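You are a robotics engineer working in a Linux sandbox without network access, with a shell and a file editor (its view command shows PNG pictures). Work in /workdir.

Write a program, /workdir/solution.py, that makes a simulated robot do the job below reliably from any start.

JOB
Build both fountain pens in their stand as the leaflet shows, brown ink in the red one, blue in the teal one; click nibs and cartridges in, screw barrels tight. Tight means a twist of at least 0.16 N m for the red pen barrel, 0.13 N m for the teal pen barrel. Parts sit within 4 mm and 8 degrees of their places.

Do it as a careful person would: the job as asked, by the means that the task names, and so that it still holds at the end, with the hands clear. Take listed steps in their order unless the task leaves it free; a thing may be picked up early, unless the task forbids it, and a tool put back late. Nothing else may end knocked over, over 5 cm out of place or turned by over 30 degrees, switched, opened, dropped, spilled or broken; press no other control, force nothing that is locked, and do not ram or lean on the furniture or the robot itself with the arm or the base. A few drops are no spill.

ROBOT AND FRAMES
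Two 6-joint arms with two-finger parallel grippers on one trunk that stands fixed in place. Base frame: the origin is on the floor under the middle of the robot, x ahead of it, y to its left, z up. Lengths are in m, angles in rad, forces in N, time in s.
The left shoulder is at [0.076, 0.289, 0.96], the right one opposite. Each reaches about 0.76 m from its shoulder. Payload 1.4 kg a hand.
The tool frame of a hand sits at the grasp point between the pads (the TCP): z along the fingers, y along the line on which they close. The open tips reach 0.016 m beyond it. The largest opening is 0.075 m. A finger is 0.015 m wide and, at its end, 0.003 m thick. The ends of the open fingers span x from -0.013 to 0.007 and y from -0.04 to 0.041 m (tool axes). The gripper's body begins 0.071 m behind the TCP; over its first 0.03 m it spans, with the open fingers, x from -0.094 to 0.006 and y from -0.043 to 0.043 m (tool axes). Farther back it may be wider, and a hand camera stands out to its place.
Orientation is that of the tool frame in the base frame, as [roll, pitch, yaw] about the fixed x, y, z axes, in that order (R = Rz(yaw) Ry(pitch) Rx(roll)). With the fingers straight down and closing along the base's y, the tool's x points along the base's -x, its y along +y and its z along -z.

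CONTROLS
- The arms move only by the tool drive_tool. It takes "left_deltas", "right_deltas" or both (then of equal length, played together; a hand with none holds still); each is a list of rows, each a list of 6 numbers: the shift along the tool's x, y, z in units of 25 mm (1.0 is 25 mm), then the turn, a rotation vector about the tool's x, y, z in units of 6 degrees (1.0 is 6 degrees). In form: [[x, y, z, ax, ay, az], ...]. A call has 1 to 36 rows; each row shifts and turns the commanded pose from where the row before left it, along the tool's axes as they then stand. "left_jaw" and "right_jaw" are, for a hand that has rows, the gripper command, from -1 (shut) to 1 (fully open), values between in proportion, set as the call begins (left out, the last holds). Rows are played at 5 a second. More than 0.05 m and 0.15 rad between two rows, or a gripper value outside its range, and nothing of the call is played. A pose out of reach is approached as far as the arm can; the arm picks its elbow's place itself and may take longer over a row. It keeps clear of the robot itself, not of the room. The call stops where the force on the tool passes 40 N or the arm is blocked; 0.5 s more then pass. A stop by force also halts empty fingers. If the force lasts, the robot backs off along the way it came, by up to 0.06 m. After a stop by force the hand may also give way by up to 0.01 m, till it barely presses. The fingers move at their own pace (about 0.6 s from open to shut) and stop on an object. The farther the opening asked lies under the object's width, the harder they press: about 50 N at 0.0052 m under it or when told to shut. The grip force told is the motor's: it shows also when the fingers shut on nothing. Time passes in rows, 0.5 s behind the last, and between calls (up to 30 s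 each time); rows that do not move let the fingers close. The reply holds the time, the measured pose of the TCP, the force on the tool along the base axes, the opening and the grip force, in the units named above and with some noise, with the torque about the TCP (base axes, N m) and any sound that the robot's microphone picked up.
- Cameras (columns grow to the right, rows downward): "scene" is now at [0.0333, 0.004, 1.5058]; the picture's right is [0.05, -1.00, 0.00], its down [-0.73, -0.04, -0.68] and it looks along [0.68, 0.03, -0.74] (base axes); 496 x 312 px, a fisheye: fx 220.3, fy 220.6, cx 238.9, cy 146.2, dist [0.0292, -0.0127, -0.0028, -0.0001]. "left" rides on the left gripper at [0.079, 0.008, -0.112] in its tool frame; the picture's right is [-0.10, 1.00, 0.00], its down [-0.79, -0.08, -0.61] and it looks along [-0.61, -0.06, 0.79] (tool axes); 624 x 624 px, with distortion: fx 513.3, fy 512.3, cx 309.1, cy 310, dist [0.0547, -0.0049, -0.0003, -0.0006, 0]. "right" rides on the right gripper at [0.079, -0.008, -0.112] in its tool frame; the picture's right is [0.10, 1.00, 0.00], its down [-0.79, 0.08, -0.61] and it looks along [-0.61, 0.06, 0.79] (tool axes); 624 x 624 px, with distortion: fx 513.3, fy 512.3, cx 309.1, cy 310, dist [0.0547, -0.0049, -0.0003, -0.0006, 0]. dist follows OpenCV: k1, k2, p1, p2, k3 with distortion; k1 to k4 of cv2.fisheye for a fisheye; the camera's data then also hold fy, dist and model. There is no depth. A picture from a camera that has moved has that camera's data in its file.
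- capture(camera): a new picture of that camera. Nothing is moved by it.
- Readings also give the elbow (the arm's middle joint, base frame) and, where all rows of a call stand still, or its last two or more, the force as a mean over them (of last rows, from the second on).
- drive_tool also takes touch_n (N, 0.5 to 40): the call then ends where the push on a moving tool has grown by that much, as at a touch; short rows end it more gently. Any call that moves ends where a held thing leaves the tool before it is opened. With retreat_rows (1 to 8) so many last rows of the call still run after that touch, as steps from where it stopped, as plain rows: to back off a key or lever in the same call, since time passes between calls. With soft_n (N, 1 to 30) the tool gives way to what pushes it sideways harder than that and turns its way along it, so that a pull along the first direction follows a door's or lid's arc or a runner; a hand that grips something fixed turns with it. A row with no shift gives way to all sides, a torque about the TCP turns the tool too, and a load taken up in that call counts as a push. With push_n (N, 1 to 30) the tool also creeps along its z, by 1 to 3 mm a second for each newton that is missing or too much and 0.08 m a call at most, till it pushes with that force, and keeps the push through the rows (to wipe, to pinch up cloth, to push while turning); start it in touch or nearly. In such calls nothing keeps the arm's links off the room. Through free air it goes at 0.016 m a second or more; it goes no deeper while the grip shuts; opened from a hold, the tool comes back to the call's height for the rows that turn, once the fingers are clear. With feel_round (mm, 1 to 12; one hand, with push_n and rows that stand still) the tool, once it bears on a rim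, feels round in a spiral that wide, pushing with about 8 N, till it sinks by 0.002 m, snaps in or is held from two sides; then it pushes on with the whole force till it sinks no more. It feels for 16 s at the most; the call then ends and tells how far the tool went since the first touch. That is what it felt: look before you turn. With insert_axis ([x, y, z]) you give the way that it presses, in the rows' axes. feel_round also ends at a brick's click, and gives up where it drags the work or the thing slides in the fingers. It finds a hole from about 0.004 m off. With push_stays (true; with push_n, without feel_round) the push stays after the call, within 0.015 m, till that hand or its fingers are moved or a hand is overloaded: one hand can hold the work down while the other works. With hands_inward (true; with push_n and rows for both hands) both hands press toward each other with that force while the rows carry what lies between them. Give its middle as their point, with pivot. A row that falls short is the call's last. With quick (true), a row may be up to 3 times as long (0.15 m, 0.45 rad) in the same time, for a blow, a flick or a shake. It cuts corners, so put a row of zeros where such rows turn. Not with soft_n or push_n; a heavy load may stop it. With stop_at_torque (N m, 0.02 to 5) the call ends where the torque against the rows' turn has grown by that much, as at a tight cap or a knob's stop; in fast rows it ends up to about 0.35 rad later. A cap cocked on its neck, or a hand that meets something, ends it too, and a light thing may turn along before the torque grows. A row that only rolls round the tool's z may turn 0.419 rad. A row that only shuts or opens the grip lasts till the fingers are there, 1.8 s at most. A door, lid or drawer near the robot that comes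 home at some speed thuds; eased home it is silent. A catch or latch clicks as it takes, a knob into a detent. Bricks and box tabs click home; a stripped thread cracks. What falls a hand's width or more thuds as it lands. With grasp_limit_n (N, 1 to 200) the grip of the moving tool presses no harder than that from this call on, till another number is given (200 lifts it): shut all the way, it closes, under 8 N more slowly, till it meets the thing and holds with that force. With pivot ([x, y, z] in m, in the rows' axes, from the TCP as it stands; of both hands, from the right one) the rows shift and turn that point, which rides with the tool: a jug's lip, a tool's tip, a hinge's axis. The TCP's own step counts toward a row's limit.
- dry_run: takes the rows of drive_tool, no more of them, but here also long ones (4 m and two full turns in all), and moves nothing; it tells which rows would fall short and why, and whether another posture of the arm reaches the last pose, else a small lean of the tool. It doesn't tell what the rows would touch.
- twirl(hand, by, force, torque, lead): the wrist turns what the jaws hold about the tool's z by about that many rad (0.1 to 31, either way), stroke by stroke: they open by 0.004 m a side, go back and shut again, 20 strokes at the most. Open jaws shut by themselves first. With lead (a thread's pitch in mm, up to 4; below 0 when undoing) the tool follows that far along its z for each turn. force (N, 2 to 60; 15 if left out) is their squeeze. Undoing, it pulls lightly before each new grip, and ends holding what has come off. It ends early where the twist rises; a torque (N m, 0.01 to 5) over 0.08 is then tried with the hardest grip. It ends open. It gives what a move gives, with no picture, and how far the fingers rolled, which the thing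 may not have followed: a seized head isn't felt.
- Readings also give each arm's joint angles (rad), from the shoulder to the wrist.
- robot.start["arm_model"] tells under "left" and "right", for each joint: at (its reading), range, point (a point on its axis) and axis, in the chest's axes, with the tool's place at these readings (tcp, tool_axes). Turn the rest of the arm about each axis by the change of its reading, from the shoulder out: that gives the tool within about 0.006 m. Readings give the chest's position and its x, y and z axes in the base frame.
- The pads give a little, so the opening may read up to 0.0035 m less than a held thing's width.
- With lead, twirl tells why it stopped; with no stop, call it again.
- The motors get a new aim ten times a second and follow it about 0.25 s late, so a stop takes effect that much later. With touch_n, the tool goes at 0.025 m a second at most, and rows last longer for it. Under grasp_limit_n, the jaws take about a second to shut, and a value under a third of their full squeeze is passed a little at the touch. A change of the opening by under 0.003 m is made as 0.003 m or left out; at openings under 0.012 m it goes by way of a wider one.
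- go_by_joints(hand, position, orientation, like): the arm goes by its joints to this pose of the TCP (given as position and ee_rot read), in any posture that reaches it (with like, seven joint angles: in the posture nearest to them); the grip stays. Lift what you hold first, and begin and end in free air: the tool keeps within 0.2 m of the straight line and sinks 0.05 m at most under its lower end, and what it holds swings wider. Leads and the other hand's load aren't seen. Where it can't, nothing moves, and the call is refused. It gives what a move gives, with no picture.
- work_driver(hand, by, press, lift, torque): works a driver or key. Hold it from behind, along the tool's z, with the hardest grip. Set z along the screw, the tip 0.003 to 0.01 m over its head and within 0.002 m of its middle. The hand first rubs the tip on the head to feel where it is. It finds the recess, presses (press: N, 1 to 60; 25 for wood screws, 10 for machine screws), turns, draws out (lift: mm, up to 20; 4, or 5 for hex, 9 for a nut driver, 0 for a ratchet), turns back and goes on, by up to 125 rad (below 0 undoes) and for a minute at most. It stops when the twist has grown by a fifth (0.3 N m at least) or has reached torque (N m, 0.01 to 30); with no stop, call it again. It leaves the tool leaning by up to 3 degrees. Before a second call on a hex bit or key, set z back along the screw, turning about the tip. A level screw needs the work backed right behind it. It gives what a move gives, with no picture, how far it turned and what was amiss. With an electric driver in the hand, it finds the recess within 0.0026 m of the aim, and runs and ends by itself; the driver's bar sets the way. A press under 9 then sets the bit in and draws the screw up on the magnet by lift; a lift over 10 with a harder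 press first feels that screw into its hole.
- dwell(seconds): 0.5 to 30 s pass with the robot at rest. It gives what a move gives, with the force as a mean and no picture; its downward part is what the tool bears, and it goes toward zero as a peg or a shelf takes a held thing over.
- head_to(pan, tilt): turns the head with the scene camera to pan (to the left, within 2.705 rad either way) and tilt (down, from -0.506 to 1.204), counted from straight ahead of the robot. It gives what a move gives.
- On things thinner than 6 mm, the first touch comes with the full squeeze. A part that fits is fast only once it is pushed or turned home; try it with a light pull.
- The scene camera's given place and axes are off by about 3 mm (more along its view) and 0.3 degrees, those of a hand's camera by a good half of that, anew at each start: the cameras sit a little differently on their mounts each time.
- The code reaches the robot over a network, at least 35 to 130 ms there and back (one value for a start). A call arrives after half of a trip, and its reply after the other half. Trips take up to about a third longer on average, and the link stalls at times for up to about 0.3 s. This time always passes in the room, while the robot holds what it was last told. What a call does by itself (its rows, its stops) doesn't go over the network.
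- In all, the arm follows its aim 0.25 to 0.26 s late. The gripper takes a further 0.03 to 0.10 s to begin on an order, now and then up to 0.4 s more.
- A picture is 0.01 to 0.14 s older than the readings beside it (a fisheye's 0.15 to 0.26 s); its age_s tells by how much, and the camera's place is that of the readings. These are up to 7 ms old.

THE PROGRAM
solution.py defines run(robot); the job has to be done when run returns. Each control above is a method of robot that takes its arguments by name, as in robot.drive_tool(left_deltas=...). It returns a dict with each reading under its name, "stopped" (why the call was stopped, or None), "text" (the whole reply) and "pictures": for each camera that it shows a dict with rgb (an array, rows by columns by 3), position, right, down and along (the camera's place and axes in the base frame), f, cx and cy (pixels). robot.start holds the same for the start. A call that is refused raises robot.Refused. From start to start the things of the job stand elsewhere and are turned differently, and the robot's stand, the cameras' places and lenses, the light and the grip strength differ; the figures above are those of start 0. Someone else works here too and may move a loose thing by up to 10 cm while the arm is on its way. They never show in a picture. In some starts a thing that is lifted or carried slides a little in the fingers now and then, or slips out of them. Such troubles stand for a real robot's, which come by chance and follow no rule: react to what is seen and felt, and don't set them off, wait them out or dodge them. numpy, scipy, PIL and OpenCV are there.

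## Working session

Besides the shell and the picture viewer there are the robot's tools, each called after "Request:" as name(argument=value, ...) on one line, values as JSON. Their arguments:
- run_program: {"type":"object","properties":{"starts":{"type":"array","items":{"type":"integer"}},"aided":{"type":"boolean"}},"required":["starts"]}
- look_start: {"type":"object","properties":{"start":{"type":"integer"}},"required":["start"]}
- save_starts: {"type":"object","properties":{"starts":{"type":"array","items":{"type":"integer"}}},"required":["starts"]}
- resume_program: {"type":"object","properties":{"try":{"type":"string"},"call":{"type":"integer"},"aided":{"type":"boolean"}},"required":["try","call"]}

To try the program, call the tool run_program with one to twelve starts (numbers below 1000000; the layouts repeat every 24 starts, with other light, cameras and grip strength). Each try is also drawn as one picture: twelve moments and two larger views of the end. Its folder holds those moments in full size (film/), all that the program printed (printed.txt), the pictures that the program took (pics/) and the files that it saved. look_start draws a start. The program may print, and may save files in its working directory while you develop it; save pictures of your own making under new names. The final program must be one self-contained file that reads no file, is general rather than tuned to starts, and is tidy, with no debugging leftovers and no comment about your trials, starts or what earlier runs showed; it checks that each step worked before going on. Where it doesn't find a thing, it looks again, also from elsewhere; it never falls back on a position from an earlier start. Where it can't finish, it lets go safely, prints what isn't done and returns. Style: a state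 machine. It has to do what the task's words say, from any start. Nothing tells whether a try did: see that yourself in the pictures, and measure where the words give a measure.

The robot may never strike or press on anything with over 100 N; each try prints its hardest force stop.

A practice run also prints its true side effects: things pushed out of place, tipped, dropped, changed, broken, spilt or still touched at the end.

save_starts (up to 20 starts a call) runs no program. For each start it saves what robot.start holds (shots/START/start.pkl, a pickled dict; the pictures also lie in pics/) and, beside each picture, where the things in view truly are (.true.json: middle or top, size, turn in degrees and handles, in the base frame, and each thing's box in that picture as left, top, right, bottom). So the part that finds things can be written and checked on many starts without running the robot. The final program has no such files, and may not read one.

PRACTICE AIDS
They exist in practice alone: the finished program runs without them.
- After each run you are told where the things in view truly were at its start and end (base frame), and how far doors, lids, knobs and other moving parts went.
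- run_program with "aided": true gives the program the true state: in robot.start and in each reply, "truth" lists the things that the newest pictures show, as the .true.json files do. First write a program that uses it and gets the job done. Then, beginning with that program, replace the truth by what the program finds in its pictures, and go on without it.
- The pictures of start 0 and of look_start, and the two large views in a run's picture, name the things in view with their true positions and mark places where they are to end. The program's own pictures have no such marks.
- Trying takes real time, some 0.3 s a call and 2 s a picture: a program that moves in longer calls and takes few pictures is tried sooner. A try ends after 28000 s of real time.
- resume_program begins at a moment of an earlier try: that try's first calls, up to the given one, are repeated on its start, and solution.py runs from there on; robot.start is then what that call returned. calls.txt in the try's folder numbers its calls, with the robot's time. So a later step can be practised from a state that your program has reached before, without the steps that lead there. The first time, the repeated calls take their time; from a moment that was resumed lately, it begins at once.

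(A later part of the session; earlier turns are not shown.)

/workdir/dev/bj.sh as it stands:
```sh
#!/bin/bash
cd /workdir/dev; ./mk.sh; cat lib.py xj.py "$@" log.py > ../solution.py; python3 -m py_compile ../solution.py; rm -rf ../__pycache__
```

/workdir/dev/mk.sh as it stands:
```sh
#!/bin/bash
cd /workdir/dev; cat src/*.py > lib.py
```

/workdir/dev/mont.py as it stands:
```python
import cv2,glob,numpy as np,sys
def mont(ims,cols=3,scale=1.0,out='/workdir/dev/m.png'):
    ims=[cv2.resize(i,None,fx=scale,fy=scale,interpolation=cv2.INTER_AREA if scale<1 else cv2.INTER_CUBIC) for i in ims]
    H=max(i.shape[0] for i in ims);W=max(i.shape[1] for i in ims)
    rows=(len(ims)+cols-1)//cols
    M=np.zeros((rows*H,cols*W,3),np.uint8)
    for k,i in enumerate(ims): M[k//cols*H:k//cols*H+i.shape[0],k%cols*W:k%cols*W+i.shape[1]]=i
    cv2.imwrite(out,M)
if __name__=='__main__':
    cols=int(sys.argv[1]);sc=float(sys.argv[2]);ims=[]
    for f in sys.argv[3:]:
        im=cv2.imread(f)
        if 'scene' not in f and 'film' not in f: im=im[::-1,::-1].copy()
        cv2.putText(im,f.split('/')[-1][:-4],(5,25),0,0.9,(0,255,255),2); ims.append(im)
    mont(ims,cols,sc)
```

```bash
cd /workdir/dev; cat src/j_job.py
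```

```text
# ---------------------------------------------------------------------------------------------
# The job
# ---------------------------------------------------------------------------------------------

HEAD_VIEWS = ((0.0, 1.0), (0.25, 1.15), (-0.25, 0.85), (0.5, 0.9), (-0.5, 1.1))
MOST_TROUBLES = 9
PRESS_FORCES = (5, 9, 13, 16, 19, 22, 25, 28, 31)
ROCKING_FORCE = 3.0
MOST_LEAD = 0.117
TIGHT = {RED: 0.16, TEAL: 0.13}


class Job:
    """The state machine. Each state does one step, checks it, and returns the next state."""

    def __init__(self, robot):
        self.rig = Rig(robot)
        self.world = self.rig.world
        self.bench = Bench(self.world)
        self.order = self.part = self.view = self.screwing = None
        self.last_seen = {}
        self.troubles = 0

    def run(self):
        state = self.survey
        while state:
            try:
                state = state()
            except Trouble as trouble:
                print(f"{self.part.name if self.part else 'table'}: {trouble}")
                self.troubles += 1
                if self.part:
                    self.part.troubles += 1
                state = None if state == self.finish else self.recover if self.troubles < 4 * MOST_TROUBLES else self.finish
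        self.report()

    # States

    def survey(self):
        """Takes the arms out of the way and finds the big things."""
        for hand in sorted(HANDS, key=lambda hand: self.world.tool(hand).p[0]):
            self.rig.park(hand)
        for pan, tilt in HEAD_VIEWS:
            if self.bench.survey(self.rig.head_picture(pan, tilt)):
                break
        if self.bench.overview is None:
            raise Trouble("the stand, the holders and the leaflet are not all to be seen")
        for part in self.bench.parts:
            if part.parent is None and (part.local is not None or part.kind is NIB):
                self.lose(part)
                self.bench.find_lying(self.bench.overview, part)
        return self.choose

    def choose(self):
        """Takes the parts in the leaflet's order; within a step, the farther pen comes first."""
        kinds = (CAP, NIB, INK, BARREL)
        parts = self.order = self.order or sorted(self.bench.parts, key=lambda part: (kinds.index(part.kind), -self.socket(part)[0]))
        due = [part for part in parts if not part.done and max(part.troubles, self.troubles / 3) < MOST_TROUBLES
               and all(other.done for other in parts[:parts.index(part)] if other.cap is part.cap)]
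        held = [part for part in parts if part.held]
        self.part = (held + due + [None])[0]
        if self.part is None:
            return self.finish
        if self.part.held:
            return self.insert if self.part in due else self.lay
        if self.part.local is None:
            return self.find
        return self.check if self.part.parent is self.part.base else self.pick

    def find(self):
        """Looks for a part whose place is not known: with the head, then with the hands, all over the table."""
        part, world, bench = self.part, self.world, self.bench
        for pan, tilt in HEAD_VIEWS[1:3]:
            if bench.find_lying(self.rig.head_picture(pan, tilt), part) and part.troubles % 3 != 2:
                return self.pick
            world.forget(part)
        places = [part.place(world).along(part.shape.length / 2)]
        places += [world.pose(part.holder) @ part.kind.slot.along(0.03)] if part.holder else []
        spots = bench.search_spots()
        places += list(spots[np.argsort(norm(spots - self.last_seen.get(part, places[0])))])
        for place in places:
            hand = min(HANDS, key=lambda hand: norm(place - arm_base(hand)))
            if self.watch(hand, place[None], lambda sight: -sight[2], distances=(0.27, 0.33)):
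                if bench.find_standing(self.view, part) or bench.find_lying(self.view, part):
                    return self.choose
        part.troubles += 3
        raise Trouble("it is nowhere to be seen")

    def pick(self):
        part = self.part
        grip = self.choose_grip(part)
        self.approach(part, grip)
        if part.parent is None:
            better = self.choose_grip(part, like=grip)
            if better is not grip:
                self.approach(part, better)
            grip = better
        self.close_in(part, grip)
        self.grab(part, grip)
        self.lift(part)
        return self.insert

    def insert(self):
        """Lines the held part up over its base, with the other hand's camera as a second eye, and lowers it in."""
        part, world, rig = self.part, self.world, self.rig
        hand, kind, helper = part.parent, part.kind, OTHER[part.parent]
        score, spin = placing_spin(world, hand, part, part.local)
        if not np.isfinite(score):
            return self.lay

        def tool(rise):
            lifted = 0 if kind is CAP else part.cap.offset(world)[2]
            return carrying(part.local, part.place(world, rise - lifted), spin)

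        self.go(hand, tool(kind.entry + SEAT_ROOM), tool(kind.lowered))
        self.allow_slip(part)
        seen = self.look(hand)
        mouth = part.place(world, kind.entry).p
        own_sight = unit((mouth - world.tool(hand) @ world.arms[hand].mount.p) * LEVEL)
        targets = np.array([mouth, world.pose(part).p, world.pose(part).along(kind.reach - 10 * MM)])
        if not self.watch(helper, targets, lambda sight: side_view(sight, own_sight)):
            raise Trouble("the other hand finds no place to watch from")
        if not (seen.get(part.base) or self.seen.get(part.base)):
            raise Trouble(f"the {part.base.name} is not where it was")
        self.settle_over(part, tool)
        for attempt in range(6):
            came_along = not self.line_up(part, tool)
            rig.swing(hand, tool(kind.entry - 5 * MM).p[2] - world.tool(hand).p[2])
            rig.slide(hand, tool(min(kind.lowered, kind.entry - 18 * MM)), free=False)
            self.allow_contact(part)
            self.allow_sway(part, 2.5 * DEG)
            self.look(helper)
            print("lowered", part.offset(world) / MM, self.seen.get(part), self.seen.get(part.base))
            if came_along or part.has_entered(world):
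                break
            rig.slide(hand, world.tool(hand).shifted((kind.entry + 10 * MM - part.offset(world)[2]) * UP))
            self.allow_slip(part, 0.3)
            self.allow_sway(part, DEG, lift=5 * MM)
        else:
            raise Trouble("it does not find its way in")
        if kind is INK:
            return self.press
        self.release(part)
        return self.check

    def check(self):
        """Looks at a part in its base, and tells what it still needs."""
        part, world = self.part, self.world
        middle = part.place(world).along(part.shape.length - 0.015)
        seen = any([self.look(hand).get(part) for hand in HANDS if self.sees(hand, middle)])
        for hand in sorted(HANDS, key=lambda hand: norm(middle - arm_base(hand))):
            if not seen and self.watch(hand, middle + np.outer([-0.015, 0.015], UP), side_view):
                seen = self.seen.get(part)
        if not seen:
            self.lose(part)
            raise Trouble("it is not in its place")
        rise = part.offset(world)[2]
        print("check", part.name, part.offset(world) / MM)
        if part.kind is BARREL and not part.tight:
            return self.hold
        if part.kind is BARREL and rise > 2.6 * MM:
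            part.tight = False
            raise Trouble("it is tight, but not down")
        if rise > 3 * MM or (part.kind in (NIB, INK) and not part.clicked):
            return self.press
        part.done = True
        self.bench.put_in_base(part, 0.0, 0.1 * MM)
        print(f"The {part.name} is in.")
        return self.choose

    def press(self):
        """Presses a part straight down, harder step by step, till it clicks."""
        part, world, rig = self.part, self.world, self.rig
        if not part.held:
            grips = pressing_grips(world, part)
            if not grips:
                raise Trouble("there is no grip to press it with")
            grip = grips[int(part.troubles) % min(3, len(grips))]
            self.approach(part, grip)
            self.close_in(part, grip)
            self.grab(part, grip)
        hand, point = part.parent, part.local.along(part.kind.entry)
        tool = world.tool(hand)
        goal = tool.turned(rot_between(world.pose(part).axis, UP), tool @ point)
        goal = goal.shifted(np.r_[self.socket(part)[:2], part.place(world, part.kind.entry + part.kind.loose).p[2]] - goal @ point)
        outward = unit((goal.p - arm_base(hand)) * LEVEL)
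        rocking = [ROCKING_FORCE * rot_z(angle) @ outward for angle in np.arange(6) * 60 * DEG]

        def aims(forces):
            wanted = [rig.bearing_aim(hand, goal, point, force) for force in forces]
            return [(force, aim) for force, aim in zip(forces, wanted)
                    if norm(world.arms[hand].tool(aim).p - goal.p) < MOST_LEAD]

        rig.sounds, pressed = "", 0
        for newtons in PRESS_FORCES[:2] if part.kind is CAP else PRESS_FORCES:
            within_reach = aims([newtons * (share * outward - UP) for share in (0, 0.1, 0.2, 0.3)])
            if not within_reach or "snap" in rig.sounds:
                break
            (force, aim), pressed = within_reach[0], newtons
            rig.send(hand, [aim], rest=2)
            print("press", newtons, rig.force(hand), rig.sounds)
            if newtons > 15 and "snap" not in rig.sounds:
                rig.send(hand, [side for _, side in aims(force + rocking) for _ in range(2)] + [aim])
                print("press", newtons + 0.5, rig.force(hand), rig.sounds)
        rig.send(hand, [rig.bearing_aim(hand, goal, point, share * pressed * -UP) for share in (0.4, 0)], rest=2)
        part.clicked = "snap" in rig.sounds or (part.kind is not CAP and self.holds_fast(part))
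        self.release(part, 0.0 if part.clicked else None)
        if part.kind is not CAP and not part.clicked:
            raise Trouble(f"it did not click under {pressed} N")
        part.troubles += part.kind is CAP
        return self.check

    def hold(self):
        """One hand takes the cap, so that the pen does not turn along with its barrel."""
        barrel, world, rig = self.part, self.world, self.rig
        plans = screwing_plans(world, barrel.cap)
        if not plans:
            raise Trouble("there is no room for both hands")
        self.screwing = plan = plans[min(3 * int(barrel.troubles), len(plans) - 1)]
        print("plan", plan.hold.hand, plan.hold.tilt / DEG, plan.hold.spin / DEG, plan.hold.height, plan.turn.tilt / DEG, plan.turn.spin / DEG, plan.turn.height, plan.angle / DEG)
        rig.park(plan.turn.hand)
        self.approach(barrel.cap, plan.hold, TURN_GAP)
        self.close_in(barrel.cap, plan.hold, TURN_GAP)
        self.shut_on(barrel.cap, plan.hold.hand)
        world.doubt(barrel.cap, 1.5 * DEG * LEVEL, 0)
        return self.reach

    def reach(self):
        """The other hand goes round the barrel. An empty stroke tells what the joints' friction reads as."""
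        barrel, plan, hand = self.part, self.screwing, self.screwing.turn.hand
        self.approach(barrel, plan.turn, TURN_GAP, alone=False)
        self.close_in(barrel, plan.turn, TURN_GAP)
        self.rig.follow(hand, self.rig.readings_for(hand, plan.stroke(self.world.pose(barrel))), free=False, rest=3)
        plan.free_twists.append(self.twist())
        self.look(hand)
        return self.turn

    def turn(self):
        """One stroke. The fingers slip on the barrel before they overdo it; they squeeze harder once it is down."""
        barrel, world, rig, plan = self.part, self.world, self.rig, self.screwing
        hand, pen = plan.turn.hand, world.pose(barrel)
        rig.follow(hand, rig.readings_for(hand, plan.stroke(pen)[::-1]), gap=TURN_GAP, wait=3)
        world.doubt(barrel.cap, 0.4 * DEG * LEVEL, 0)
        world.doubt(barrel, 0, 0.5 * MM * UP)
        if self.look(hand).get(barrel) is False:
            raise Trouble("it is not to be seen between the fingers")
        pen = world.pose(barrel)
        start = plan.stroke(pen)[0]
        rig.settle(hand, start, 1.5 * MM, slack=(UP, 2), tries=2)
        rig.sounds = ""
        self.shut_on(barrel, hand, plan.squeeze)
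        upright = Pose(p=np.r_[self.socket(barrel)[:2], pen.p[2] - 3 * MM])
        rig.follow(hand, rig.readings_for(hand, plan.stroke(pen, upright)), free=False, rest=3)
        barrel.turned += plan.angle
        plan.felt(self.twist(), barrel.turned, TIGHT[barrel.colour])
        print("stroke", round(barrel.turned / DEG), plan.squeeze, "%.3f" % self.twist(), rig.sounds, barrel.offset(world)[2] / MM, angle_between(pen.axis, UP) / DEG)
        if "crack" in rig.sounds:
            barrel.troubles = MOST_TROUBLES
            raise Trouble("its thread cracked")
        barrel.tight = plan.is_tight(TIGHT[barrel.colour])
        if not barrel.tight and len(plan.twists) * plan.angle > 1.2 * THREAD:
            raise Trouble("it does not get tight")
        return self.let_go if barrel.tight else self.turn

    def let_go(self):
        barrel, plan = self.part, self.screwing
        print(f"The {barrel.name} took a twist of {max(plan.twists):.2f} N m.")
        for hand in (plan.turn.hand, plan.hold.hand):
            self.rig.relax(hand)
        for hand in (plan.turn.hand, plan.hold.hand):
            self.rig.jaw(hand, TURN_GAP)
            self.back_off(hand)
        self.world.doubt(barrel.cap, 1.5 * DEG * LEVEL, 0)
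        self.bench.put_in_base(barrel, 0.0, 2 * MM)
        return self.check

    def lay(self):
        """Lays the held part on a free spot, turned so that it can be taken up in a better grip."""
        part, world, rig = self.part, self.world, self.rig
        hand = part.parent
        for room in (0.06, 0.045, 0.03):
            poses = laying_poses(world, part, self.bench.free_spots(room))
            if poses:
                break
        else:
            return self.set_down

        def tool(height):
            return carrying(part.local, poses[0].shifted(height * UP), grip_on(part).spin)

        self.go(hand, tool(0.035), tool(0))
        self.allow_slip(part)
        self.look(hand)
        for height in (10, 5, 0, -4):
            if not rig.pressed(hand):
                rig.slide(hand, tool(height * MM), free=height > 5)
        rig.relax(hand)
        pose = world.pose(part)
        rig.jaw(hand, 2 * part.shape.radius + 14 * MM)
        middle = pose.along(part.kind.waist) * LEVEL + (TABLE + part.shape.radius) * UP
        world.put(part, None, lying_pose(middle, part.kind.waist, bearing(pose.axis)), [DEG, DEG, 8 * DEG],
                  5 * MM * LEVEL + 0.3 * MM * UP, part.shape.centre[2])
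        self.back_off(hand)
        self.spot_again(hand, part)
        part.troubles += 0.5
        return self.choose

    def set_down(self):
        """Lets go of a part that can be neither put in nor laid level, just over a free spot."""
        part, hand = self.part, self.part.parent
        part.troubles += 2
        for spot in self.bench.free_spots(0.03):
            R = tool_axes(bearing(spot - arm_base(hand)), 10 * DEG)
            ends = [R @ part.local.along(height) for height in (0, part.shape.length)]
            tool = Pose(R, spot + max(18 * MM, *(4 * MM - end[2] for end in ends)) * UP)
            if self.rig.travel(hand, tool.shifted(0.035 * UP)):
                self.rig.slide(hand, tool, free=False)
                self.rig.jaw(hand, TURN_GAP)
                self.lose(part)
                self.back_off(hand)
                return self.choose
        raise Trouble("there is no place to set it down")

    def recover(self):
        """Frees the fingers of what they are not carrying, backs off and looks at the table anew."""
        for hand in sorted(HANDS, key=lambda hand: -self.world.tool(hand).p[2]):
            with contextlib.suppress(Trouble):
                self.withdraw(hand)
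        return self.survey

    def finish(self):
        """Leaves both hands empty and clear of the table."""
        for part in self.bench.parts:
            if part.held:
                self.part = part
                with contextlib.suppress(Trouble):
                    self.set_down()
        self.recover()
        for hand in HANDS:
            with contextlib.suppress(Trouble):
                self.rig.park(hand)

    def report(self):
        missing = [part.name for part in self.bench.parts if not part.done]
        print("Not done: " + ", ".join(missing) if missing else "Both pens are built.")

    # Looking

    def socket(self, part):
        return part.cap.place(self.world).p

    def look(self, hand):
        """Takes a picture with a hand's camera; gives, for each thing that should show, whether it does."""
        for part in self.bench.parts:
            if part.held and self.rig.gap(part.parent) < 2.5 * MM:
                self.lose(part)
                raise Trouble("it slipped out of the fingers")
        self.view = self.rig.picture(hand)
        self.seen = self.world.observe(self.view)
        for part in self.bench.parts:
            if part.held and self.seen.get(part) is False:
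                before = self.world.snapshot()
                self.allow_slip(part, 3)
                self.seen[part] = self.world.refit(self.view, part)
                if not self.seen[part]:
                    self.world.restore(before)
        return self.seen

    def sees(self, hand, point):
        seen_from = (self.world.tool(hand) @ self.world.arms[hand].mount).inv() @ point
        return seen_from[2] < 0.36 and angle_between(seen_from, UP) < 28 * DEG

    def watch(self, hand, targets, merit, **options):
        """Takes a hand's camera to where it sees the target points, and looks; False if it can't get there.
        After troubles it tries other places."""
        whim = 0.3 * min(2, int(self.part.troubles)) * self.world.random.normal(size=3)
        for tool in viewpoints(self.world, hand, targets, lambda sight: merit(sight) + whim @ sight, **options)[:6]:
            if self.rig.travel(hand, tool, gap=FULL_GAP):
                self.look(hand)
                return True
        return False

    def spot_again(self, hand, part):
        """Looks at a part that lies on the table; it may have rolled or been moved."""
        self.lose(part)
        self.look(hand)
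        if not self.bench.find_lying(self.view, part):
            raise Trouble("it is not where it was")

    def lose(self, part):
        if part.local is not None:
            self.last_seen[part] = self.world.pose(part).p
        self.world.forget(part)

    def allow_slip(self, part, amount=1.0):
        self.world.doubt(part, amount * np.array([0.1, 4, 0.1]) * DEG, amount * np.array([2, 0.05, 2]) * MM)

    def allow_sway(self, part, tilt, lift=0.1 * MM):
        """A part may have tilted the pen that it goes into, or drawn it up in its socket."""
        if part.kind is not CAP:
            self.world.put(part.cap, part.cap.base, part.cap.seat, tilt * LEVEL, 0.3 * MM * LEVEL + lift * UP, 12 * MM)

    def allow_contact(self, part):
        self.allow_slip(part, 0.5)
        self.world.shake(part.parent, 2.0)

    # Moving

    def go(self, hand, tool, then, alone=True, **options):
        """Travels to a tool pose; the other arm is parked first if it is in the way there or at the pose after."""
        if alone and not arms_apart(self.world, hand, [tool, then]):
            self.rig.park(OTHER[hand])
        if not self.rig.travel(hand, tool, **options):
            if alone:
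                self.rig.park(OTHER[hand])
            if not self.rig.travel(hand, tool, **options):
                raise Trouble(f"the {hand} arm finds no free way")

    def choose_grip(self, part, like=None):
        """A grip with which the part can be put in, or else laid down anew; `like` is kept while it will do."""
        world, pose = self.world, self.world.pose(part)
        grips = fetching_grips(world, part)
        if not grips and is_lying(pose):
            grips = moving_grips(world, part)
        if not grips:
            raise Trouble("there is no grip on it")
        same = [grip for grip in grips if like and (grip.hand, grip.tilt) == (like.hand, like.tilt)]
        if same and np.isfinite(rate_grips(world, part, [like], [pose], 0.04)[0]):
            return like
        return grips[int(part.troubles) // 2 % min(3, len(grips))]

    def approach(self, part, grip, gap=None, alone=True):
        """Travels to a hand's breadth from the grip, and makes sure that the part is there."""
        world, hand = self.world, grip.hand
        pose = world.pose(part)
        back = 0.06 if joint_margin(world.arms[hand].read_joints(grip.tool(pose, 0.06))) > 0.05 else 0.04
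        self.go(hand, grip.tool(pose, back), grip.tool(pose), alone, gap=gap or opening_for(part) + 8 * MM)
        if part.parent is None:
            return self.spot_again(hand, part)
        block = part.parent if part.parent in self.bench.holders else self.bench.stand
        world.doubt(block, 0.3 * DEG * UP, MM * LEVEL)
        if not any(map(self.look(hand).get, world.family(block))):
            raise Trouble(f"the {block.name} is not where it was")

    def close_in(self, part, grip, gap=None):
        """Brings the open fingers round the part, correcting by sight on the way."""
        world, rig, hand = self.world, self.rig, grip.hand
        lying, seen = part.parent is None, False
        for back, tolerance, slack in ((0.025, 1.8 * MM, 3), (0.005 if lying else 0, 1.4 * MM, 1)):
            rig.slide(hand, grip.tool(world.pose(part), back), gap=gap or opening_for(part))
            seen |= any(map(self.look(hand).get, world.family(part)))
            if not seen:
                if part.troubles >= 2 and not part.done:
                    self.lose(part)
                raise Trouble(f"the {part.name} is not to be seen before the fingers")
            goal = grip.tool(world.pose(part), back)
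            if rig.settle(hand, goal, tolerance, slack=(goal.axis, slack)) > 5 * MM:
                raise Trouble("the fingers do not get to their place")
        if lying and not rig.pressed(hand):
            rig.slide(hand, grip.tool(world.pose(part), -0.003), free=False)

    def line_up(self, part, tool):
        """Looks from both sides and corrects, till the held part needs no more correcting.
        False if it sits in the mouth of its base already, and has lifted the pen."""
        world, hand = self.world, part.parent
        for _ in range(3):
            self.look(hand)
            self.look(OTHER[hand])
            if part.in_mouth(world) and part.cap.offset(world)[2] > 3 * MM:
                return False
            if not self.seen.get(part):
                raise Trouble("it is not to be seen in the fingers")
            before = world.pose(part).p
            self.settle_over(part, tool)
            if norm(world.pose(part).p - before) < 4 * MM:
                break
        return True

    def settle_over(self, part, tool):
        """Brings the held part's foot onto the shoulder's arc through the mouth of its base; `tool` gives the
        tool's pose for a rise over the seat."""
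        hand, foot = part.parent, part.local.p
        goal, beyond = (self.rig.on_shoulder_arc(hand, tool(part.kind.entry - 1.5 * MM), height) for height in (0.015, 0.016))
        off = self.rig.settle(hand, goal, 0.5 * MM, foot, (unit(beyond @ foot - goal @ foot), 13), 2.5 * DEG, tries=8)
        print("lined", round(off / MM, 2), part.offset(self.world) / MM)

    def shut_on(self, part, hand, squeeze=FULL_SQUEEZE):
        self.rig.jaw(hand, 0, squeeze)
        width = (self.rig.gap(hand) + 1.4 * MM) / (2 * part.shape.radius)
        if not (0.55 < width < 1.4 if part.parent is None else abs(width - 1) * part.shape.radius < 1.2 * MM):
            raise Trouble(f"the {hand} fingers closed to {self.rig.gap(hand) / MM:.1f} mm")

    def grab(self, part, grip):
        world, hand = self.world, grip.hand
        self.shut_on(part, hand)
        part.local = part.local.turned(rot_z(grip.skew), part.local.along(grip.height))
        world.hand_over(part, hand, grip.height)
        world.doubt(part, 3 * DEG, np.array([1, 3, 1.5]) * MM)
        for height in (grip.height - 0.01, grip.height + 0.01):
            world.constrain(part, height, EY, 0, 0.2 * MM)
        world.doubt(part, 0.3 * grip.skew, 0.005 * grip.skew)

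    def lift(self, part):
        hand = part.parent
        self.rig.slide(hand, self.world.tool(hand).shifted(0.04 * UP), free=False)
        self.allow_slip(part)
        self.look(hand)

    def release(self, part, rise=None):
        """Lets go of a part that stands in its base."""
        hand = part.parent
        self.rig.relax(hand)
        self.rig.jaw(hand, 2 * part.shape.radius + 16 * MM)
        self.bench.put_in_base(part, part.kind.loose if rise is None else rise, 4 * MM)
        if part.kind is not CAP:
            self.world.doubt(part.cap, DEG * LEVEL, 0)
        self.back_off(hand)

    def withdraw(self, hand):
        """Takes a hand up from the work. It keeps a part unless that stands in its base."""
        world, rig = self.world, self.rig
        part = next((part for part in self.bench.parts if part.parent == hand), None)
        if part and rig.gap(hand) < 2.5 * MM:
            self.lose(part)
        if part and part.held and (part.has_entered(world) or part.in_mouth(world)):
            self.release(part)
        elif world.tool(hand).p[2] < TABLE + 0.2:
            rig.relax(hand)
            if not (part and part.held):
                rig.jaw(hand, max(rig.gap(hand), TURN_GAP))
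            self.back_off(hand, upward=bool(part))

    def back_off(self, hand, upward=False):
        tool = self.world.tool(hand)
        inward = unit((arm_base(hand) - tool.p) * LEVEL)
        for way in (UP, unit(UP + 0.4 * inward), unit(UP + inward)) if upward else (-tool.axis, unit(UP - tool.axis), UP):
            if joint_margin(self.world.arms[hand].read_joints(tool.shifted(0.05 * way))) > 0:
                return self.rig.slide(hand, tool.shifted(0.05 * way), free=False)

    def holds_fast(self, part):
        """A light pull: a part that has clicked in lifts the pen along, and no gap shows."""
        world, hand = self.world, part.parent
        start = world.tool(hand)
        self.rig.slide(hand, start.shifted(0.01 * UP), free=False)
        self.allow_sway(part, DEG, lift=6 * MM)
        self.allow_contact(part)
        seen = self.watch(OTHER[hand], part.cap.place(world).p + np.outer([0.04, 0.08], UP), side_view) and self.seen.get(part)
        lifted, gap = part.cap.offset(world)[2], part.offset(world)[2]
        print("pull", lifted / MM, gap / MM)
        self.rig.slide(hand, start, free=False)
        self.bench.put_in_base(part.cap, 0.0, 0.1 * MM)
        return bool(seen and lifted > 3 * MM and gap < 1.5 * MM)

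    def twist(self):
        """The twist between the two hands about the pen's axis, as read."""
        pen, plan = self.world.pose(self.part), self.screwing
        return (self.rig.twist_on(plan.turn.hand, pen) - self.rig.twist_on(plan.hold.hand, pen)) / 2


def side_view(sight, other_sight=None):
    """Rates a line of sight: best is one from the side and, if another is given, across that."""
    across = 1 if other_sight is None else norm(np.cross(sight, other_sight))
    return 1.5 * across * (1 - 0.5 * sight[2] ** 2) - 2 * max(0, 0.3 + sight[2])


def run(robot):
    Job(robot).run()
```

```bash
cd /workdir/dev; ./bj.sh; cp -r src src_028; tail -5 ../solution.py; cat log.py
```

```text
    def save(s): pickle.dump(s.L,open('log.pkl','wb'))
def run(robot):
    robot=Log(robot)
    try: main(robot)
    finally: robot.save()
class Log:
    def __init__(s,robot):
        s._r=robot; s.start=robot.start; s.Refused=robot.Refused; s.L=[('start',{},s._strip(robot.start))]
    def _strip(s,r):
        d=dict(r); d['pictures']={c:{k:v for k,v in p.items() if k!='rgb'} for c,p in r.get('pictures',{}).items()}; return d
    def __getattr__(s,n):
        f=getattr(s._r,n)
        def g(**k):
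            r=f(**k); s.L.append((n,k,s._strip(r))); return r
        return g
    def pics(s): return sum(len(l[2].get('pictures',{})) for l in s.L)-1
    def note(s,*a): s.L.append(('note',a,{}))
    def save(s): pickle.dump(s.L,open('log.pkl','wb'))
def run(robot):
    robot=Log(robot)
    try: main(robot)
    finally: robot.save()
```

Request:
run_program(starts=[0,17,3,7], aided=true)

```text
start 0: the program ran to its end; ended at 2135 s after 1112 calls; force stops 1, the hardest at 40 N; side effects: none; picture: runs/029_start0/film.png
truly, at the start (base frame, m): pen stand middle [0.574, 0.016, 0.756], turned -91.0 degrees; teal desk pen cap middle [0.527, -0.167, 0.794], turned -11.0 degrees; red nib section middle [0.477, -0.022, 0.748], turned -153.0 degrees; brown ink cartridge middle [0.478, -0.157, 0.793], turned -11.0 degrees; teal nib section middle [0.395, 0.001, 0.748], turned 10.0 degrees; blue ink cartridge middle [0.427, 0.225, 0.793], turned -23.0 degrees; teal pen barrel middle [0.576, -0.176, 0.823], turned -11.0 degrees; pen part holder middle [0.502, -0.162, 0.772], turned -11.0 degrees; pen part holder middle [0.45, 0.215, 0.772], turned -23.0 degrees; pen leaflet middle [0.724, 0.05, 0.873], turned -90.0 degrees
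truly, at the end (base frame, m): pen stand middle [0.574, 0.016, 0.756], turned -91.0 degrees; red pen barrel middle [0.574, 0.061, 0.857], turned -68.0 degrees; teal pen barrel middle [0.573, -0.029, 0.857], turned -71.0 degrees; pen part holder middle [0.45, 0.215, 0.772], turned -23.0 degrees; pen part holder middle [0.502, -0.162, 0.772], turned -11.0 degrees
5 troubles; Both pens are built.

start 17: the program ran to its end; ended at 1874 s after 988 calls; force stops 0; side effects: none; picture: runs/029_start17/film.png
truly, at the start (base frame, m): pen stand middle [0.543, 0.092, 0.756], turned 78.0 degrees; red desk pen cap middle [0.524, 0.269, 0.794], turned -10.0 degrees; teal desk pen cap middle [0.531, -0.091, 0.794], turned 30.0 degrees; red nib section middle [0.457, 0.025, 0.748], turned -170.0 degrees; brown ink cartridge middle [0.488, -0.115, 0.793], turned 30.0 degrees; red pen barrel middle [0.573, 0.26, 0.823], turned -10.0 degrees; teal nib section middle [0.411, 0.114, 0.748], turned 47.0 degrees; teal pen barrel middle [0.575, -0.066, 0.823], turned 30.0 degrees; pen part holder middle [0.51, -0.103, 0.772], turned 30.0 degrees; pen part holder middle [0.499, 0.274, 0.772], turned -10.0 degrees
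truly, at the end (base frame, m): pen stand middle [0.543, 0.092, 0.756], turned 78.0 degrees; red pen barrel middle [0.573, 0.26, 0.823], turned -10.0 degrees; teal pen barrel middle [0.552, 0.136, 0.857], turned 41.0 degrees; pen part holder middle [0.499, 0.274, 0.772], turned -10.0 degrees
11 troubles; Not done: red nib section, brown cartridge, red barrel

start 3: the program ran to its end; ended at 1366 s after 656 calls; force stops 0; side effects: none; picture: runs/029_start3/film.png
truly, at the start (base frame, m): pen stand middle [0.38, 0.07, 0.756], turned -37.0 degrees; red desk pen cap middle [0.369, 0.207, 0.794], turned -2.0 degrees; teal desk pen cap middle [0.376, -0.172, 0.794], turned 6.0 degrees; red nib section middle [0.492, -0.282, 0.748], turned -32.0 degrees; brown ink cartridge middle [0.327, -0.177, 0.793], turned 6.0 degrees; red pen barrel middle [0.419, 0.206, 0.823], turned -2.0 degrees; teal nib section middle [0.426, -0.082, 0.748], turned -70.0 degrees; blue ink cartridge middle [0.319, 0.209, 0.793], turned -2.0 degrees; teal pen barrel middle [0.426, -0.166, 0.823], turned 6.0 degrees; pen part holder middle [0.352, -0.175, 0.772], turned 6.0 degrees; pen part holder middle [0.344, 0.208, 0.772], turned -2.0 degrees; pen leaflet middle [0.604, 0.02, 0.873], turned -89.0 degrees
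truly, at the end (base frame, m): pen stand middle [0.38, 0.07, 0.756], turned -37.0 degrees; red desk pen cap middle [0.345, 0.097, 0.778], turned 0.0 degrees; teal desk pen cap middle [0.416, 0.043, 0.778], turned 15.0 degrees; red nib section middle [0.345, 0.097, 0.8], turned -113.0 degrees; brown ink cartridge middle [0.352, -0.018, 0.744], turned 44.0 degrees; red pen barrel middle [0.419, 0.206, 0.823], turned -2.0 degrees; teal nib section middle [0.416, 0.043, 0.8], turned -139.0 degrees; blue ink cartridge middle [0.416, 0.043, 0.839], turned -1.0 degrees; teal pen barrel middle [0.427, -0.17, 0.823], turned 12.0 degrees; pen part holder middle [0.354, -0.185, 0.772], turned 11.0 degrees; pen part holder middle [0.344, 0.208, 0.772], turned -2.0 degrees; pen leaflet middle [0.604, 0.02, 0.873], turned -89.0 degrees
36 troubles; Not done: brown cartridge, red barrel, teal barrel

start 7: the program ran to its end; ended at 1742 s after 874 calls; force stops 0; side effects: none; picture: runs/029_start7/film.png
truly, at the start (base frame, m): pen stand middle [0.455, 0.096, 0.756], turned -27.0 degrees; red desk pen cap middle [0.425, 0.224, 0.794], turned 1.0 degrees; teal desk pen cap middle [0.45, -0.153, 0.794], turned -11.0 degrees; red nib section middle [0.406, -0.009, 0.748], turned 126.0 degrees; brown ink cartridge middle [0.401, -0.143, 0.793], turned -11.0 degrees; red pen barrel middle [0.475, 0.225, 0.823], turned 1.0 degrees; teal nib section middle [0.533, 0.308, 0.748], turned 90.0 degrees; teal pen barrel middle [0.499, -0.162, 0.823], turned -11.0 degrees; pen part holder middle [0.426, -0.148, 0.772], turned -11.0 degrees; pen part holder middle [0.4, 0.223, 0.772], turned 1.0 degrees; pen leaflet middle [0.674, 0.078, 0.873], turned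 -90.0 degrees
truly, at the end (base frame, m): pen stand middle [0.455, 0.096, 0.756], turned -27.0 degrees; red desk pen cap middle [0.415, 0.116, 0.778], turned 42.0 degrees; teal desk pen cap middle [0.495, 0.076, 0.778], turned 29.0 degrees; red nib section middle [0.347, 0.019, 0.748], turned -150.0 degrees; red pen barrel middle [0.475, 0.224, 0.823], turned 1.0 degrees; teal nib section middle [0.495, 0.076, 0.8], turned 143.0 degrees; teal pen barrel middle [0.495, 0.076, 0.857], turned -12.0 degrees; pen part holder middle [0.4, 0.223, 0.772], turned 1.0 degrees; pen part holder middle [0.426, -0.148, 0.772], turned -11.0 degrees
16 troubles; Not done: red nib section, brown cartridge, red barrel
```

```bash
cd /workdir/dev; ./tr.sh 029_start0 330
```

```text
pick red cap @8 #1
insert red cap @22 #5 ; lined 0.6 [-2.1 -4.4 39] ; lined 0.5 [-2.2 -4.6 40] ; lo [-0.9 -0.1 3.0] - T ; ck [-0.0 -0.2 0.9]
pick teal cap @54 #12
insert teal cap @66 #16 ; lined 0.9 [ 2.6 -3.8 38] ; lined 0.8 [ 2.4 -4.7 40] ; lo [ 0.7 -0.2 4.7] - T ; ck [ 0.2 0.4 -1.1]
pick red nib @117 #23
insert red nib @137 #27
lay red nib @137 #27
pick red nib @149 #29
insert red nib @169 #33 ; lined 0.5 [ 2.3 -1.8 52] ; lined 0.4 [ 2.6 -2.7 52 ] ; lo [0.9 0.3 10] - T ; ck [0.4 0.0 0.5]
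press red nib @194 #40 5 9* ; ck [ 0.1 0.1 -1.8]
pick teal nib @214 #44
insert teal nib @231 #48 ; lined 0.3 [-2.7 -2.9 53] ; lined 0.4 [-2.6 -3.3 53] ; lo [-0.3 -0.7 8.9] - T ; ck [ 0.4 0.6 -0.5]
press teal nib @250 #55 ; !the teal nib is not to be seen before the fingers ; !it is not in its place
find teal nib @289 #59 ; ck [ 0.3 0.2 -0.4]
press teal nib @297 #61 5 9* ; ck [ 0.1 0.1 -1.3]
pick brown ink @323 #65
insert brown ink @339 #69 ; lined 0.6 [-2.1 -2.3 22] ; lined 0.5 [-1.2 -2.8 24] ; lo [-2.3 -1.8 6.7] - T
press brown ink @358 #74 5 9 13 16 16* ; ck [0.1 0.1 0.3]
pick blue ink @368 #75
insert blue ink @383 #79 ; lined 0.6 [ 2.4 -2.9 25] ; lined 0.8 [ 1.6 -2.6 22] ; lo [ 0.5 -1.1 7.4] T T
press blue ink @420 #84 5 9 13* ; ck [ 0.0 -0.1 0.2 ]
pick red barrel @429 #86
insert red barrel @444 #90 ; lined 0.8 [-1.2 -1.7 53] ; lined 0.7 [-1.1 -2.2 54] ; lo [ 0.7 -0.3 11] T T ; ck [ 0.3 -0.0 3.4]
hold red barrel @493 #97 ; plan left -28 90 59 80 90 64 80
reach red barrel @521 #100 ; !the right arm finds no free way ; ck [ 0.2 -0.1 3.5]
hold red barrel @533 #101 ; plan left -28 90 47 80 80 50 60
reach red barrel @545 #104 8 8 8 9 6 11 8 9 11 10 9 6 6 6 8 6 11 23 48 28 54 ; The red barrel took a twist of 0.46 N m. ; ck [0.3 0.0 0.0]
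pick teal barrel @726 #131
insert teal barrel @742 #135 ; lined 0.6 [ 1.3 -2.6 53] ; lined 0.5 [ 1.8 -2.4 52] ; lo [ 0.2 -0.1 3.8] T T ; ck [ 0.2 -0.1 3.4]
hold teal barrel @773 #142 ; plan right -36 270 59 80 0 64 40
reach teal barrel @790 #145 7 4 10 8 6 5 4 5 3 8 5 7 7 5 8 9 9 8 8 10 10 7 10 10 9 12 26 48 ; !the left arm does not follow ; !the left arm does not follow ; ck [ 0.1 -0.1 0.8]
hold teal barrel @1046 #178 ; plan right -28 270 59 80 350 64 40
reach teal barrel @1064 #181 34 32 ; The teal barrel took a twist of 0.26 N m. ; ck [-0.2 0.2 -0.1]
finish  @1100 #189 ; Both pens are built.
```

```bash
cd /workdir/dev; ./tr.sh 029_start17 230 | head -60
```

```text
pick teal cap @8 #1 ; !the fingers do not get to their place
pick teal cap @38 #4
insert teal cap @51 #8 ; lined 0.5 [ 0.5 4.7 36] ; lined 0.6 [ 0.9 4.8 37] ; lo [ 0.3 -2.2 2.4] - T ; ck [ 0.1 -0.3 0.5]
pick red cap @81 #15
insert red cap @95 #19 ; lined 0.7 [ 1.4 5.1 38] ; lined 0.5 [ 1.3 4.9 38] ; lo [ 1.1 -0.7 -0.2] - T ; ck [ 0.3 -0.2 0.4]
pick teal nib @129 #26
insert teal nib @145 #30 ; lined 0.6 [ 2.3 4.6 54] ; !it is not to be seen in the fingers
insert teal nib @172 #34
lay teal nib @172 #34
pick teal nib @185 #36
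insert teal nib @202 #40 ; lined 0.8 [ 1.0 5.0 56] ; lined 0.8 [ 1.6 4.9 56] ; lo [ 0.8 -1.9 6.0] - T ; ck [-0.3 0.1 0.7]
press teal nib @251 #47 5 9 13* ; ck [ 0.1 -0.2 -0.8 ]
pick red nib @276 #52
insert red nib @291 #56 ; lined 0.5 [ 2.5 3.1 51] ; !it is not to be seen in the fingers
insert red nib @324 #60 ; lined 0.6 [ 2.5 3.9 50] ; !it is not to be seen in the fingers
insert red nib @354 #64 ; lined 0.5 [ 3.5 4.2 56] ; !it is not to be seen in the fingers
insert red nib @376 #68 ; lined 0.5 [ 3.3 4.4 54 ] ; !it is not to be seen in the fingers
insert red nib @404 #72 ; lined 0.6 [ 2.1 4.0 52] ; !it is not to be seen in the fingers
insert red nib @428 #76 ; lined 0.2 [ 3.0 4.6 55] ; !it is not to be seen in the fingers
insert red nib @448 #80 ; lined 0.4 [ 1.8 2.8 48] ; !it is not to be seen in the fingers
insert red nib @474 #84 ; lined 0.6 [ 2.1 3.6 49] ; !it is not to be seen in the fingers
insert red nib @498 #88 ; lined 0.2 [ 2.9 4.2 54] ; !it is not to be seen in the fingers
lay red nib @518 #92
pick blue ink @531 #94
insert blue ink @551 #98 ; lined 0.6 [-0.1 3.0 24] ; lined 0.3 [ 0.0 3.6 26] ; lo [0.9 0.5 9] T T ; lo [1.2 0.5 9] T T
press blue ink @583 #106 5 9* ; ck [0.2 0.3 0.4]
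pick teal barrel @591 #108
insert teal barrel @607 #112 ; lined 0.4 [ 0.3 2.0 49] ; lined 0.5 [ 0.2 2.2 49 ] ; lo [ 0.4 6.5 40] T T ; lined 0.6 [ 0.0 2.4 51] ; lined 0.5 [-0.3 1.9 47] ; lined 0.5 [-0.3 2.2 48] ; lo [ 0.8 2.6 13] T T ; ck [ 0.2 -0.0 3.6]
hold teal barrel @652 #126 ; plan right 71 60 59 80 320 64 40
reach teal barrel @671 #129 14 16 18 14 23 13 14 18 21 19 18 20 22 16 17 18 20 18 17 21 19 21 19 20 21 19 17 19 20 21 26 19 19 31 34 32 ; The teal barrel took a twist of 0.16 N m. ; ck [ 0.5 -0.3 1.2]
finish  @915 #171 ; Not done: red nib, brown ink, red barrel
```

```bash
cd /workdir/dev; ./tr.sh 029_start3 200 | head -50; echo; ./tr.sh 029_start7 200 | head -60
```

```text
pick teal cap @8 #1
insert teal cap @25 #5 ; lined 0.6 [-6.5 0.9 38] ; lined 0.6 [-6.5 0.1 38] ; lo [1.7 0.1 2.2] - T ; ck [-0.1 0.3 0.6]
pick red cap @59 #12
insert red cap @77 #16 ; lined 0.4 [-8.7 1.4 38] ; lined 0.2 [-9 1.1 39] ; lo [1.5 1.3 3.0] - T ; ck [0.1 0.2 0.7 ]
pick teal nib @99 #23
insert teal nib @117 #27 ; lined 0.8 [-5.7 2.3 52] ; lined 1.0 [-5.7 2.9 53] ; lo [-12 -11 30] T T ; lined 0.5 [-5.5 2.6 52] ; lined 0.5 [-5.6 2.3 51] ; lo [-2.6 1.9 18] T T ; ck [ 0.1 -0.3 0.6]
press teal nib @189 #39 5 9 13* ; ck [-0.4 -0.3 0.2]
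pick red nib @216 #43
insert red nib @231 #47
lay red nib @231 #47
pick red nib @247 #49
insert red nib @262 #53 ; lined 0.5 [ 0.4 -3.5 50] ; lined 0.5 [ 0.7 -5.4 53] ; lined 0.5 [ 0.6 -5.0 52] ; lo [ 0.7 -0.3 6.7] T T ; ck [-0.4 0.3 0.9]
press red nib @303 #62 5 9 13 16* ; ck [-0.1 -0.1 -1.4]
pick blue ink @330 #66
insert blue ink @347 #70 ; lined 1.4 [-3.8 -0.3 23] ; lined 0.8 [-5.1 -0.0 27] ; lo [-0.9 1.5 7.7] T T
press blue ink @390 #75 5 9 13 16* ; ck [-0.1 0.1 1.0]
pick brown ink @400 #77 ; !the brown ink is not to be seen before the fingers
pick brown ink @417 #79
insert brown ink @438 #83 ; !the right arm does not follow ; !the right arm does not follow ; !the right arm does not follow ; !the right arm does not follow ; !the right arm does not follow ; !the ri
finish brown ink @639 #84
set_down brown ink @639 #84 ; Not done: brown ink, red barrel, teal barrel

pick teal cap @8 #1
insert teal cap @27 #5 ; lined 0.5 [-6.5 1.0 40] ; lined 0.5 [-7.1 0.3 40] ; lo [1.6 0.3 3.1 ] - T ; ck [-0.1 -0.2 0.8]
pick red cap @47 #12
insert red cap @63 #16 ; lined 0.7 [-7.3 0.7 38] ; lined 0.6 [-7.5 0.7 38] ; lo [0.8 1.6 2.4] - T ; ck [0.1 0.3 0.3]
pick teal nib @99 #23 ; !the teal nib is not to be seen before the fingers ; !the left arm has no free way back ; !the left arm has no free way back ; !the left arm has no free way back ; !the left ar
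find teal nib @132 #26
pick teal nib @144 #28
insert teal nib @161 #32
lay teal nib @161 #32
pick teal nib @175 #34
insert teal nib @193 #38 ; lined 0.7 [-0.5 -3.8 53 ] ; !it is not to be seen in the fingers
insert teal nib @226 #42 ; lined 0.6 [-0.3 -3.2 50 ] ; lined 0.6 [-1.3 -3.6 50] ; lo [-2.2 -4.7 18] T T ; lined 0.6 [-1.3 -4.6 54] ; lined 0.2 [-1.3 -4.4 55] ; lo [ 0.1 -2.0 8.9 ] T T ; ck [-0.2 0.6 1
press teal nib @274 #54 5 9 13* ; ck [ 0.0 -0.2 -1.5]
pick red nib @298 #58
insert red nib @320 #62
lay red nib @320 #62
pick red nib @332 #64
insert red nib @349 #68 ; lined 0.5 [-6.2 3.5 53] ; !it is not to be seen in the fingers
insert red nib @380 #72 ; lined 0.2 [-6.2 3.0 53] ; !it is not to be seen in the fingers
insert red nib @405 #76 ; lined 0.4 [-5.3 2.5 52] ; !it is not to be seen in the fingers
insert red nib @430 #80 ; lined 0.4 [-6.1 2.7 53] ; !it is not to be seen in the fingers
insert red nib @459 #84 ; lined 0.6 [-6.8 3.1 53 ] ; !it is not to be seen in the fingers
insert red nib @486 #88 ; lined 0.5 [-6.4 3.0 52] ; !it is not to be seen in the fingers
insert red nib @513 #92 ; lined 0.5 [-6.7 3.6 54] ; !it is not to be seen in the fingers
insert red nib @538 #96 ; lined 0.5 [-5.6 2.3 50 ] ; !it is not to be seen in the fingers
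insert red nib @567 #100 ; lined 0.2 [-6.1 3.2 54] ; !it is not to be seen in the fingers
lay red nib @594 #104
pick blue ink @607 #106
insert blue ink @620 #110 ; lined 0.6 [-4.2 0.5 27] ; lined 0.5 [-4.5 0.0 27] ; lo [-1.2 0.4 8.5] T T
press blue ink @638 #115 5 9 13 16* ; ck [-0.1 0.0 0.5]
pick teal barrel @648 #117
insert teal barrel @663 #121 ; lined 0.8 [-0.6 -2.6 52] ; lined 0.7 [-0.9 -2.4 52] ; lo [ 0.7 -0.2 3.5] T T ; ck [0.3 0.1 3.4]
hold teal barrel @712 #128 ; plan left -36 70 59 80 90 50 100
reach teal barrel @728 #131 10 11 17 14 16 15 16 18 22 20 21 27 46 48 ; The teal barrel took a twist of 0.32 N m. ; ck [-0.0 0.2 1.6]
finish  @863 #151 ; Not done: red nib, brown ink, red barrel
```

```bash
cd /workdir/dev; grep -n "look" ../runs/029_start17/trace.txt | sed -n '28,34p;54,62p'; grep -n "look" ../runs/029_start7/trace.txt | sed -n '66,74p'; cat om.py; python3 om.py 3 0.75 029_start17:57,58,59 029_start7:69,70,71
```

```text
63:  look 28 l d [-0.2  2.   0.2] teanib:67 rednib:78
64:  look 29 l d [-0.1  1.6  0.8] rednib:82 teanib:70
66:  look 30 l d [ 1.  -1.5 -0.1] teanib:67 redbar:94 teacap:55
67:  look 31 r d [-0.6 -0.7  0.4] sta:100 teabar:86 redcap:93 teacap:84 hol:100 blucar:100 rednib:81 teanib:93 redbar:100
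69:  look 32 l d [ 0.7 -0.   0.4] teanib:69 redbar:100 teacap:54
70:  look 33 r d [-0.9 -0.5  0.4] sta:100 teabar:84 redcap:88 teacap:84 redbar:100 blucar:100 hol:100 rednib:87
76:  look 34 l d [0.8 0.4 0.2] rednib:80 teanib:71
111:  look 54 l d [-0.7  0.6 -0.5] rednib:54 sta:96 redcap:40 teabar:84 brocar:95
112:  look 55 l d [-0.9  0.5 -0. ] rednib:48 teabar:97 sta:96 redcap:47 hol:80
114:  look 56 l d [-0.  -0.3 -1.3] sta:90 rednib:38 teanib:80 redbar:70 redcap:41 teabar:75 teacap:100
115:  look 57 r d [-0.8 -2.9  1.9] teabar:79 sta:95 redcap:86 brocar:100 hol:100 teacap:100
117:  look 58 l d [-0.7  1.2 -1. ] sta:94 rednib:37 teanib:80 redcap:39 redbar:78 teabar:60 teacap:100
118:  look 59 r d [-1.2 -0.7  0.1] teabar:85 sta:98 redcap:86 hol:100 brocar:100 teacap:100
123:  look 60 l d [-1.1  0.9 -1.7] sta:92 rednib:34 teanib:76 redbar:73 redcap:72 teabar:87 teacap:100 hol:100
124:  look 61 r d [-0.7  0.4  0.2] teabar:92 sta:94 hol:96 redcap:100 brocar:96
126:  look 62 l d [-1.   1.3 -0.6] sta:98 rednib:48 teanib:72 redcap:42 redbar:81 teabar:57 teacap:100
145:  look 66 l d [ 0.6 -0.4 -0.2] rednib:56 sta:91
146:  look 67 l d [ 0.1  0.3 -1.2] rednib:58 sta:96
148:  look 68 l d [ 0.2 -0.7 -0.9] redbar:72 rednib:53 teanib:71 sta:90 hol:100 redcap:53 blucar:92 teacap:100
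149:  look 69 r d [1.  0.1 0. ] sta:100 redbar:94 teanib:83 redcap:77 teacap:66 hol:100 rednib:32
151:  look 70 l d [ 1.4 -0.4  0.2] redbar:88 rednib:51 teanib:65 sta:95 blucar:92 hol:100 redcap:54 teacap:87
152:  look 71 r d [-0.1  0.3  0.4] sta:97 redbar:94 teanib:85 redcap:81 teacap:69 hol:100 rednib:39
157:  look 72 l d [ 0.5 -0.5 -0.9] redbar:78 rednib:51 teanib:71 sta:87 hol:100 redcap:72 blucar:92 teacap:100
158:  look 73 r d [0.2 0.9 0.1] sta:100 redbar:96 redcap:83 teanib:85 teacap:67 hol:100 rednib:9
160:  look 74 l d [ 1.  -1.5  0.8] redbar:90 rednib:56 teanib:65 sta:90 hol:100 blucar:92 redcap:55 teacap:100
import sys,glob,cv2
from mont import mont
# om.py cols scale RUN:n,n,n RUN:n ...
cols=int(sys.argv[1]); sc=float(sys.argv[2]); ims=[]
for a in sys.argv[3:]:
    r,ns=a.split(':'); run=glob.glob(f'/workdir/runs/{r}')[0]
    ims+=[cv2.imread(f'{run}/o{int(n):03d}.jpg') for n in ns.split(',')]
mont(ims,cols,sc)
```

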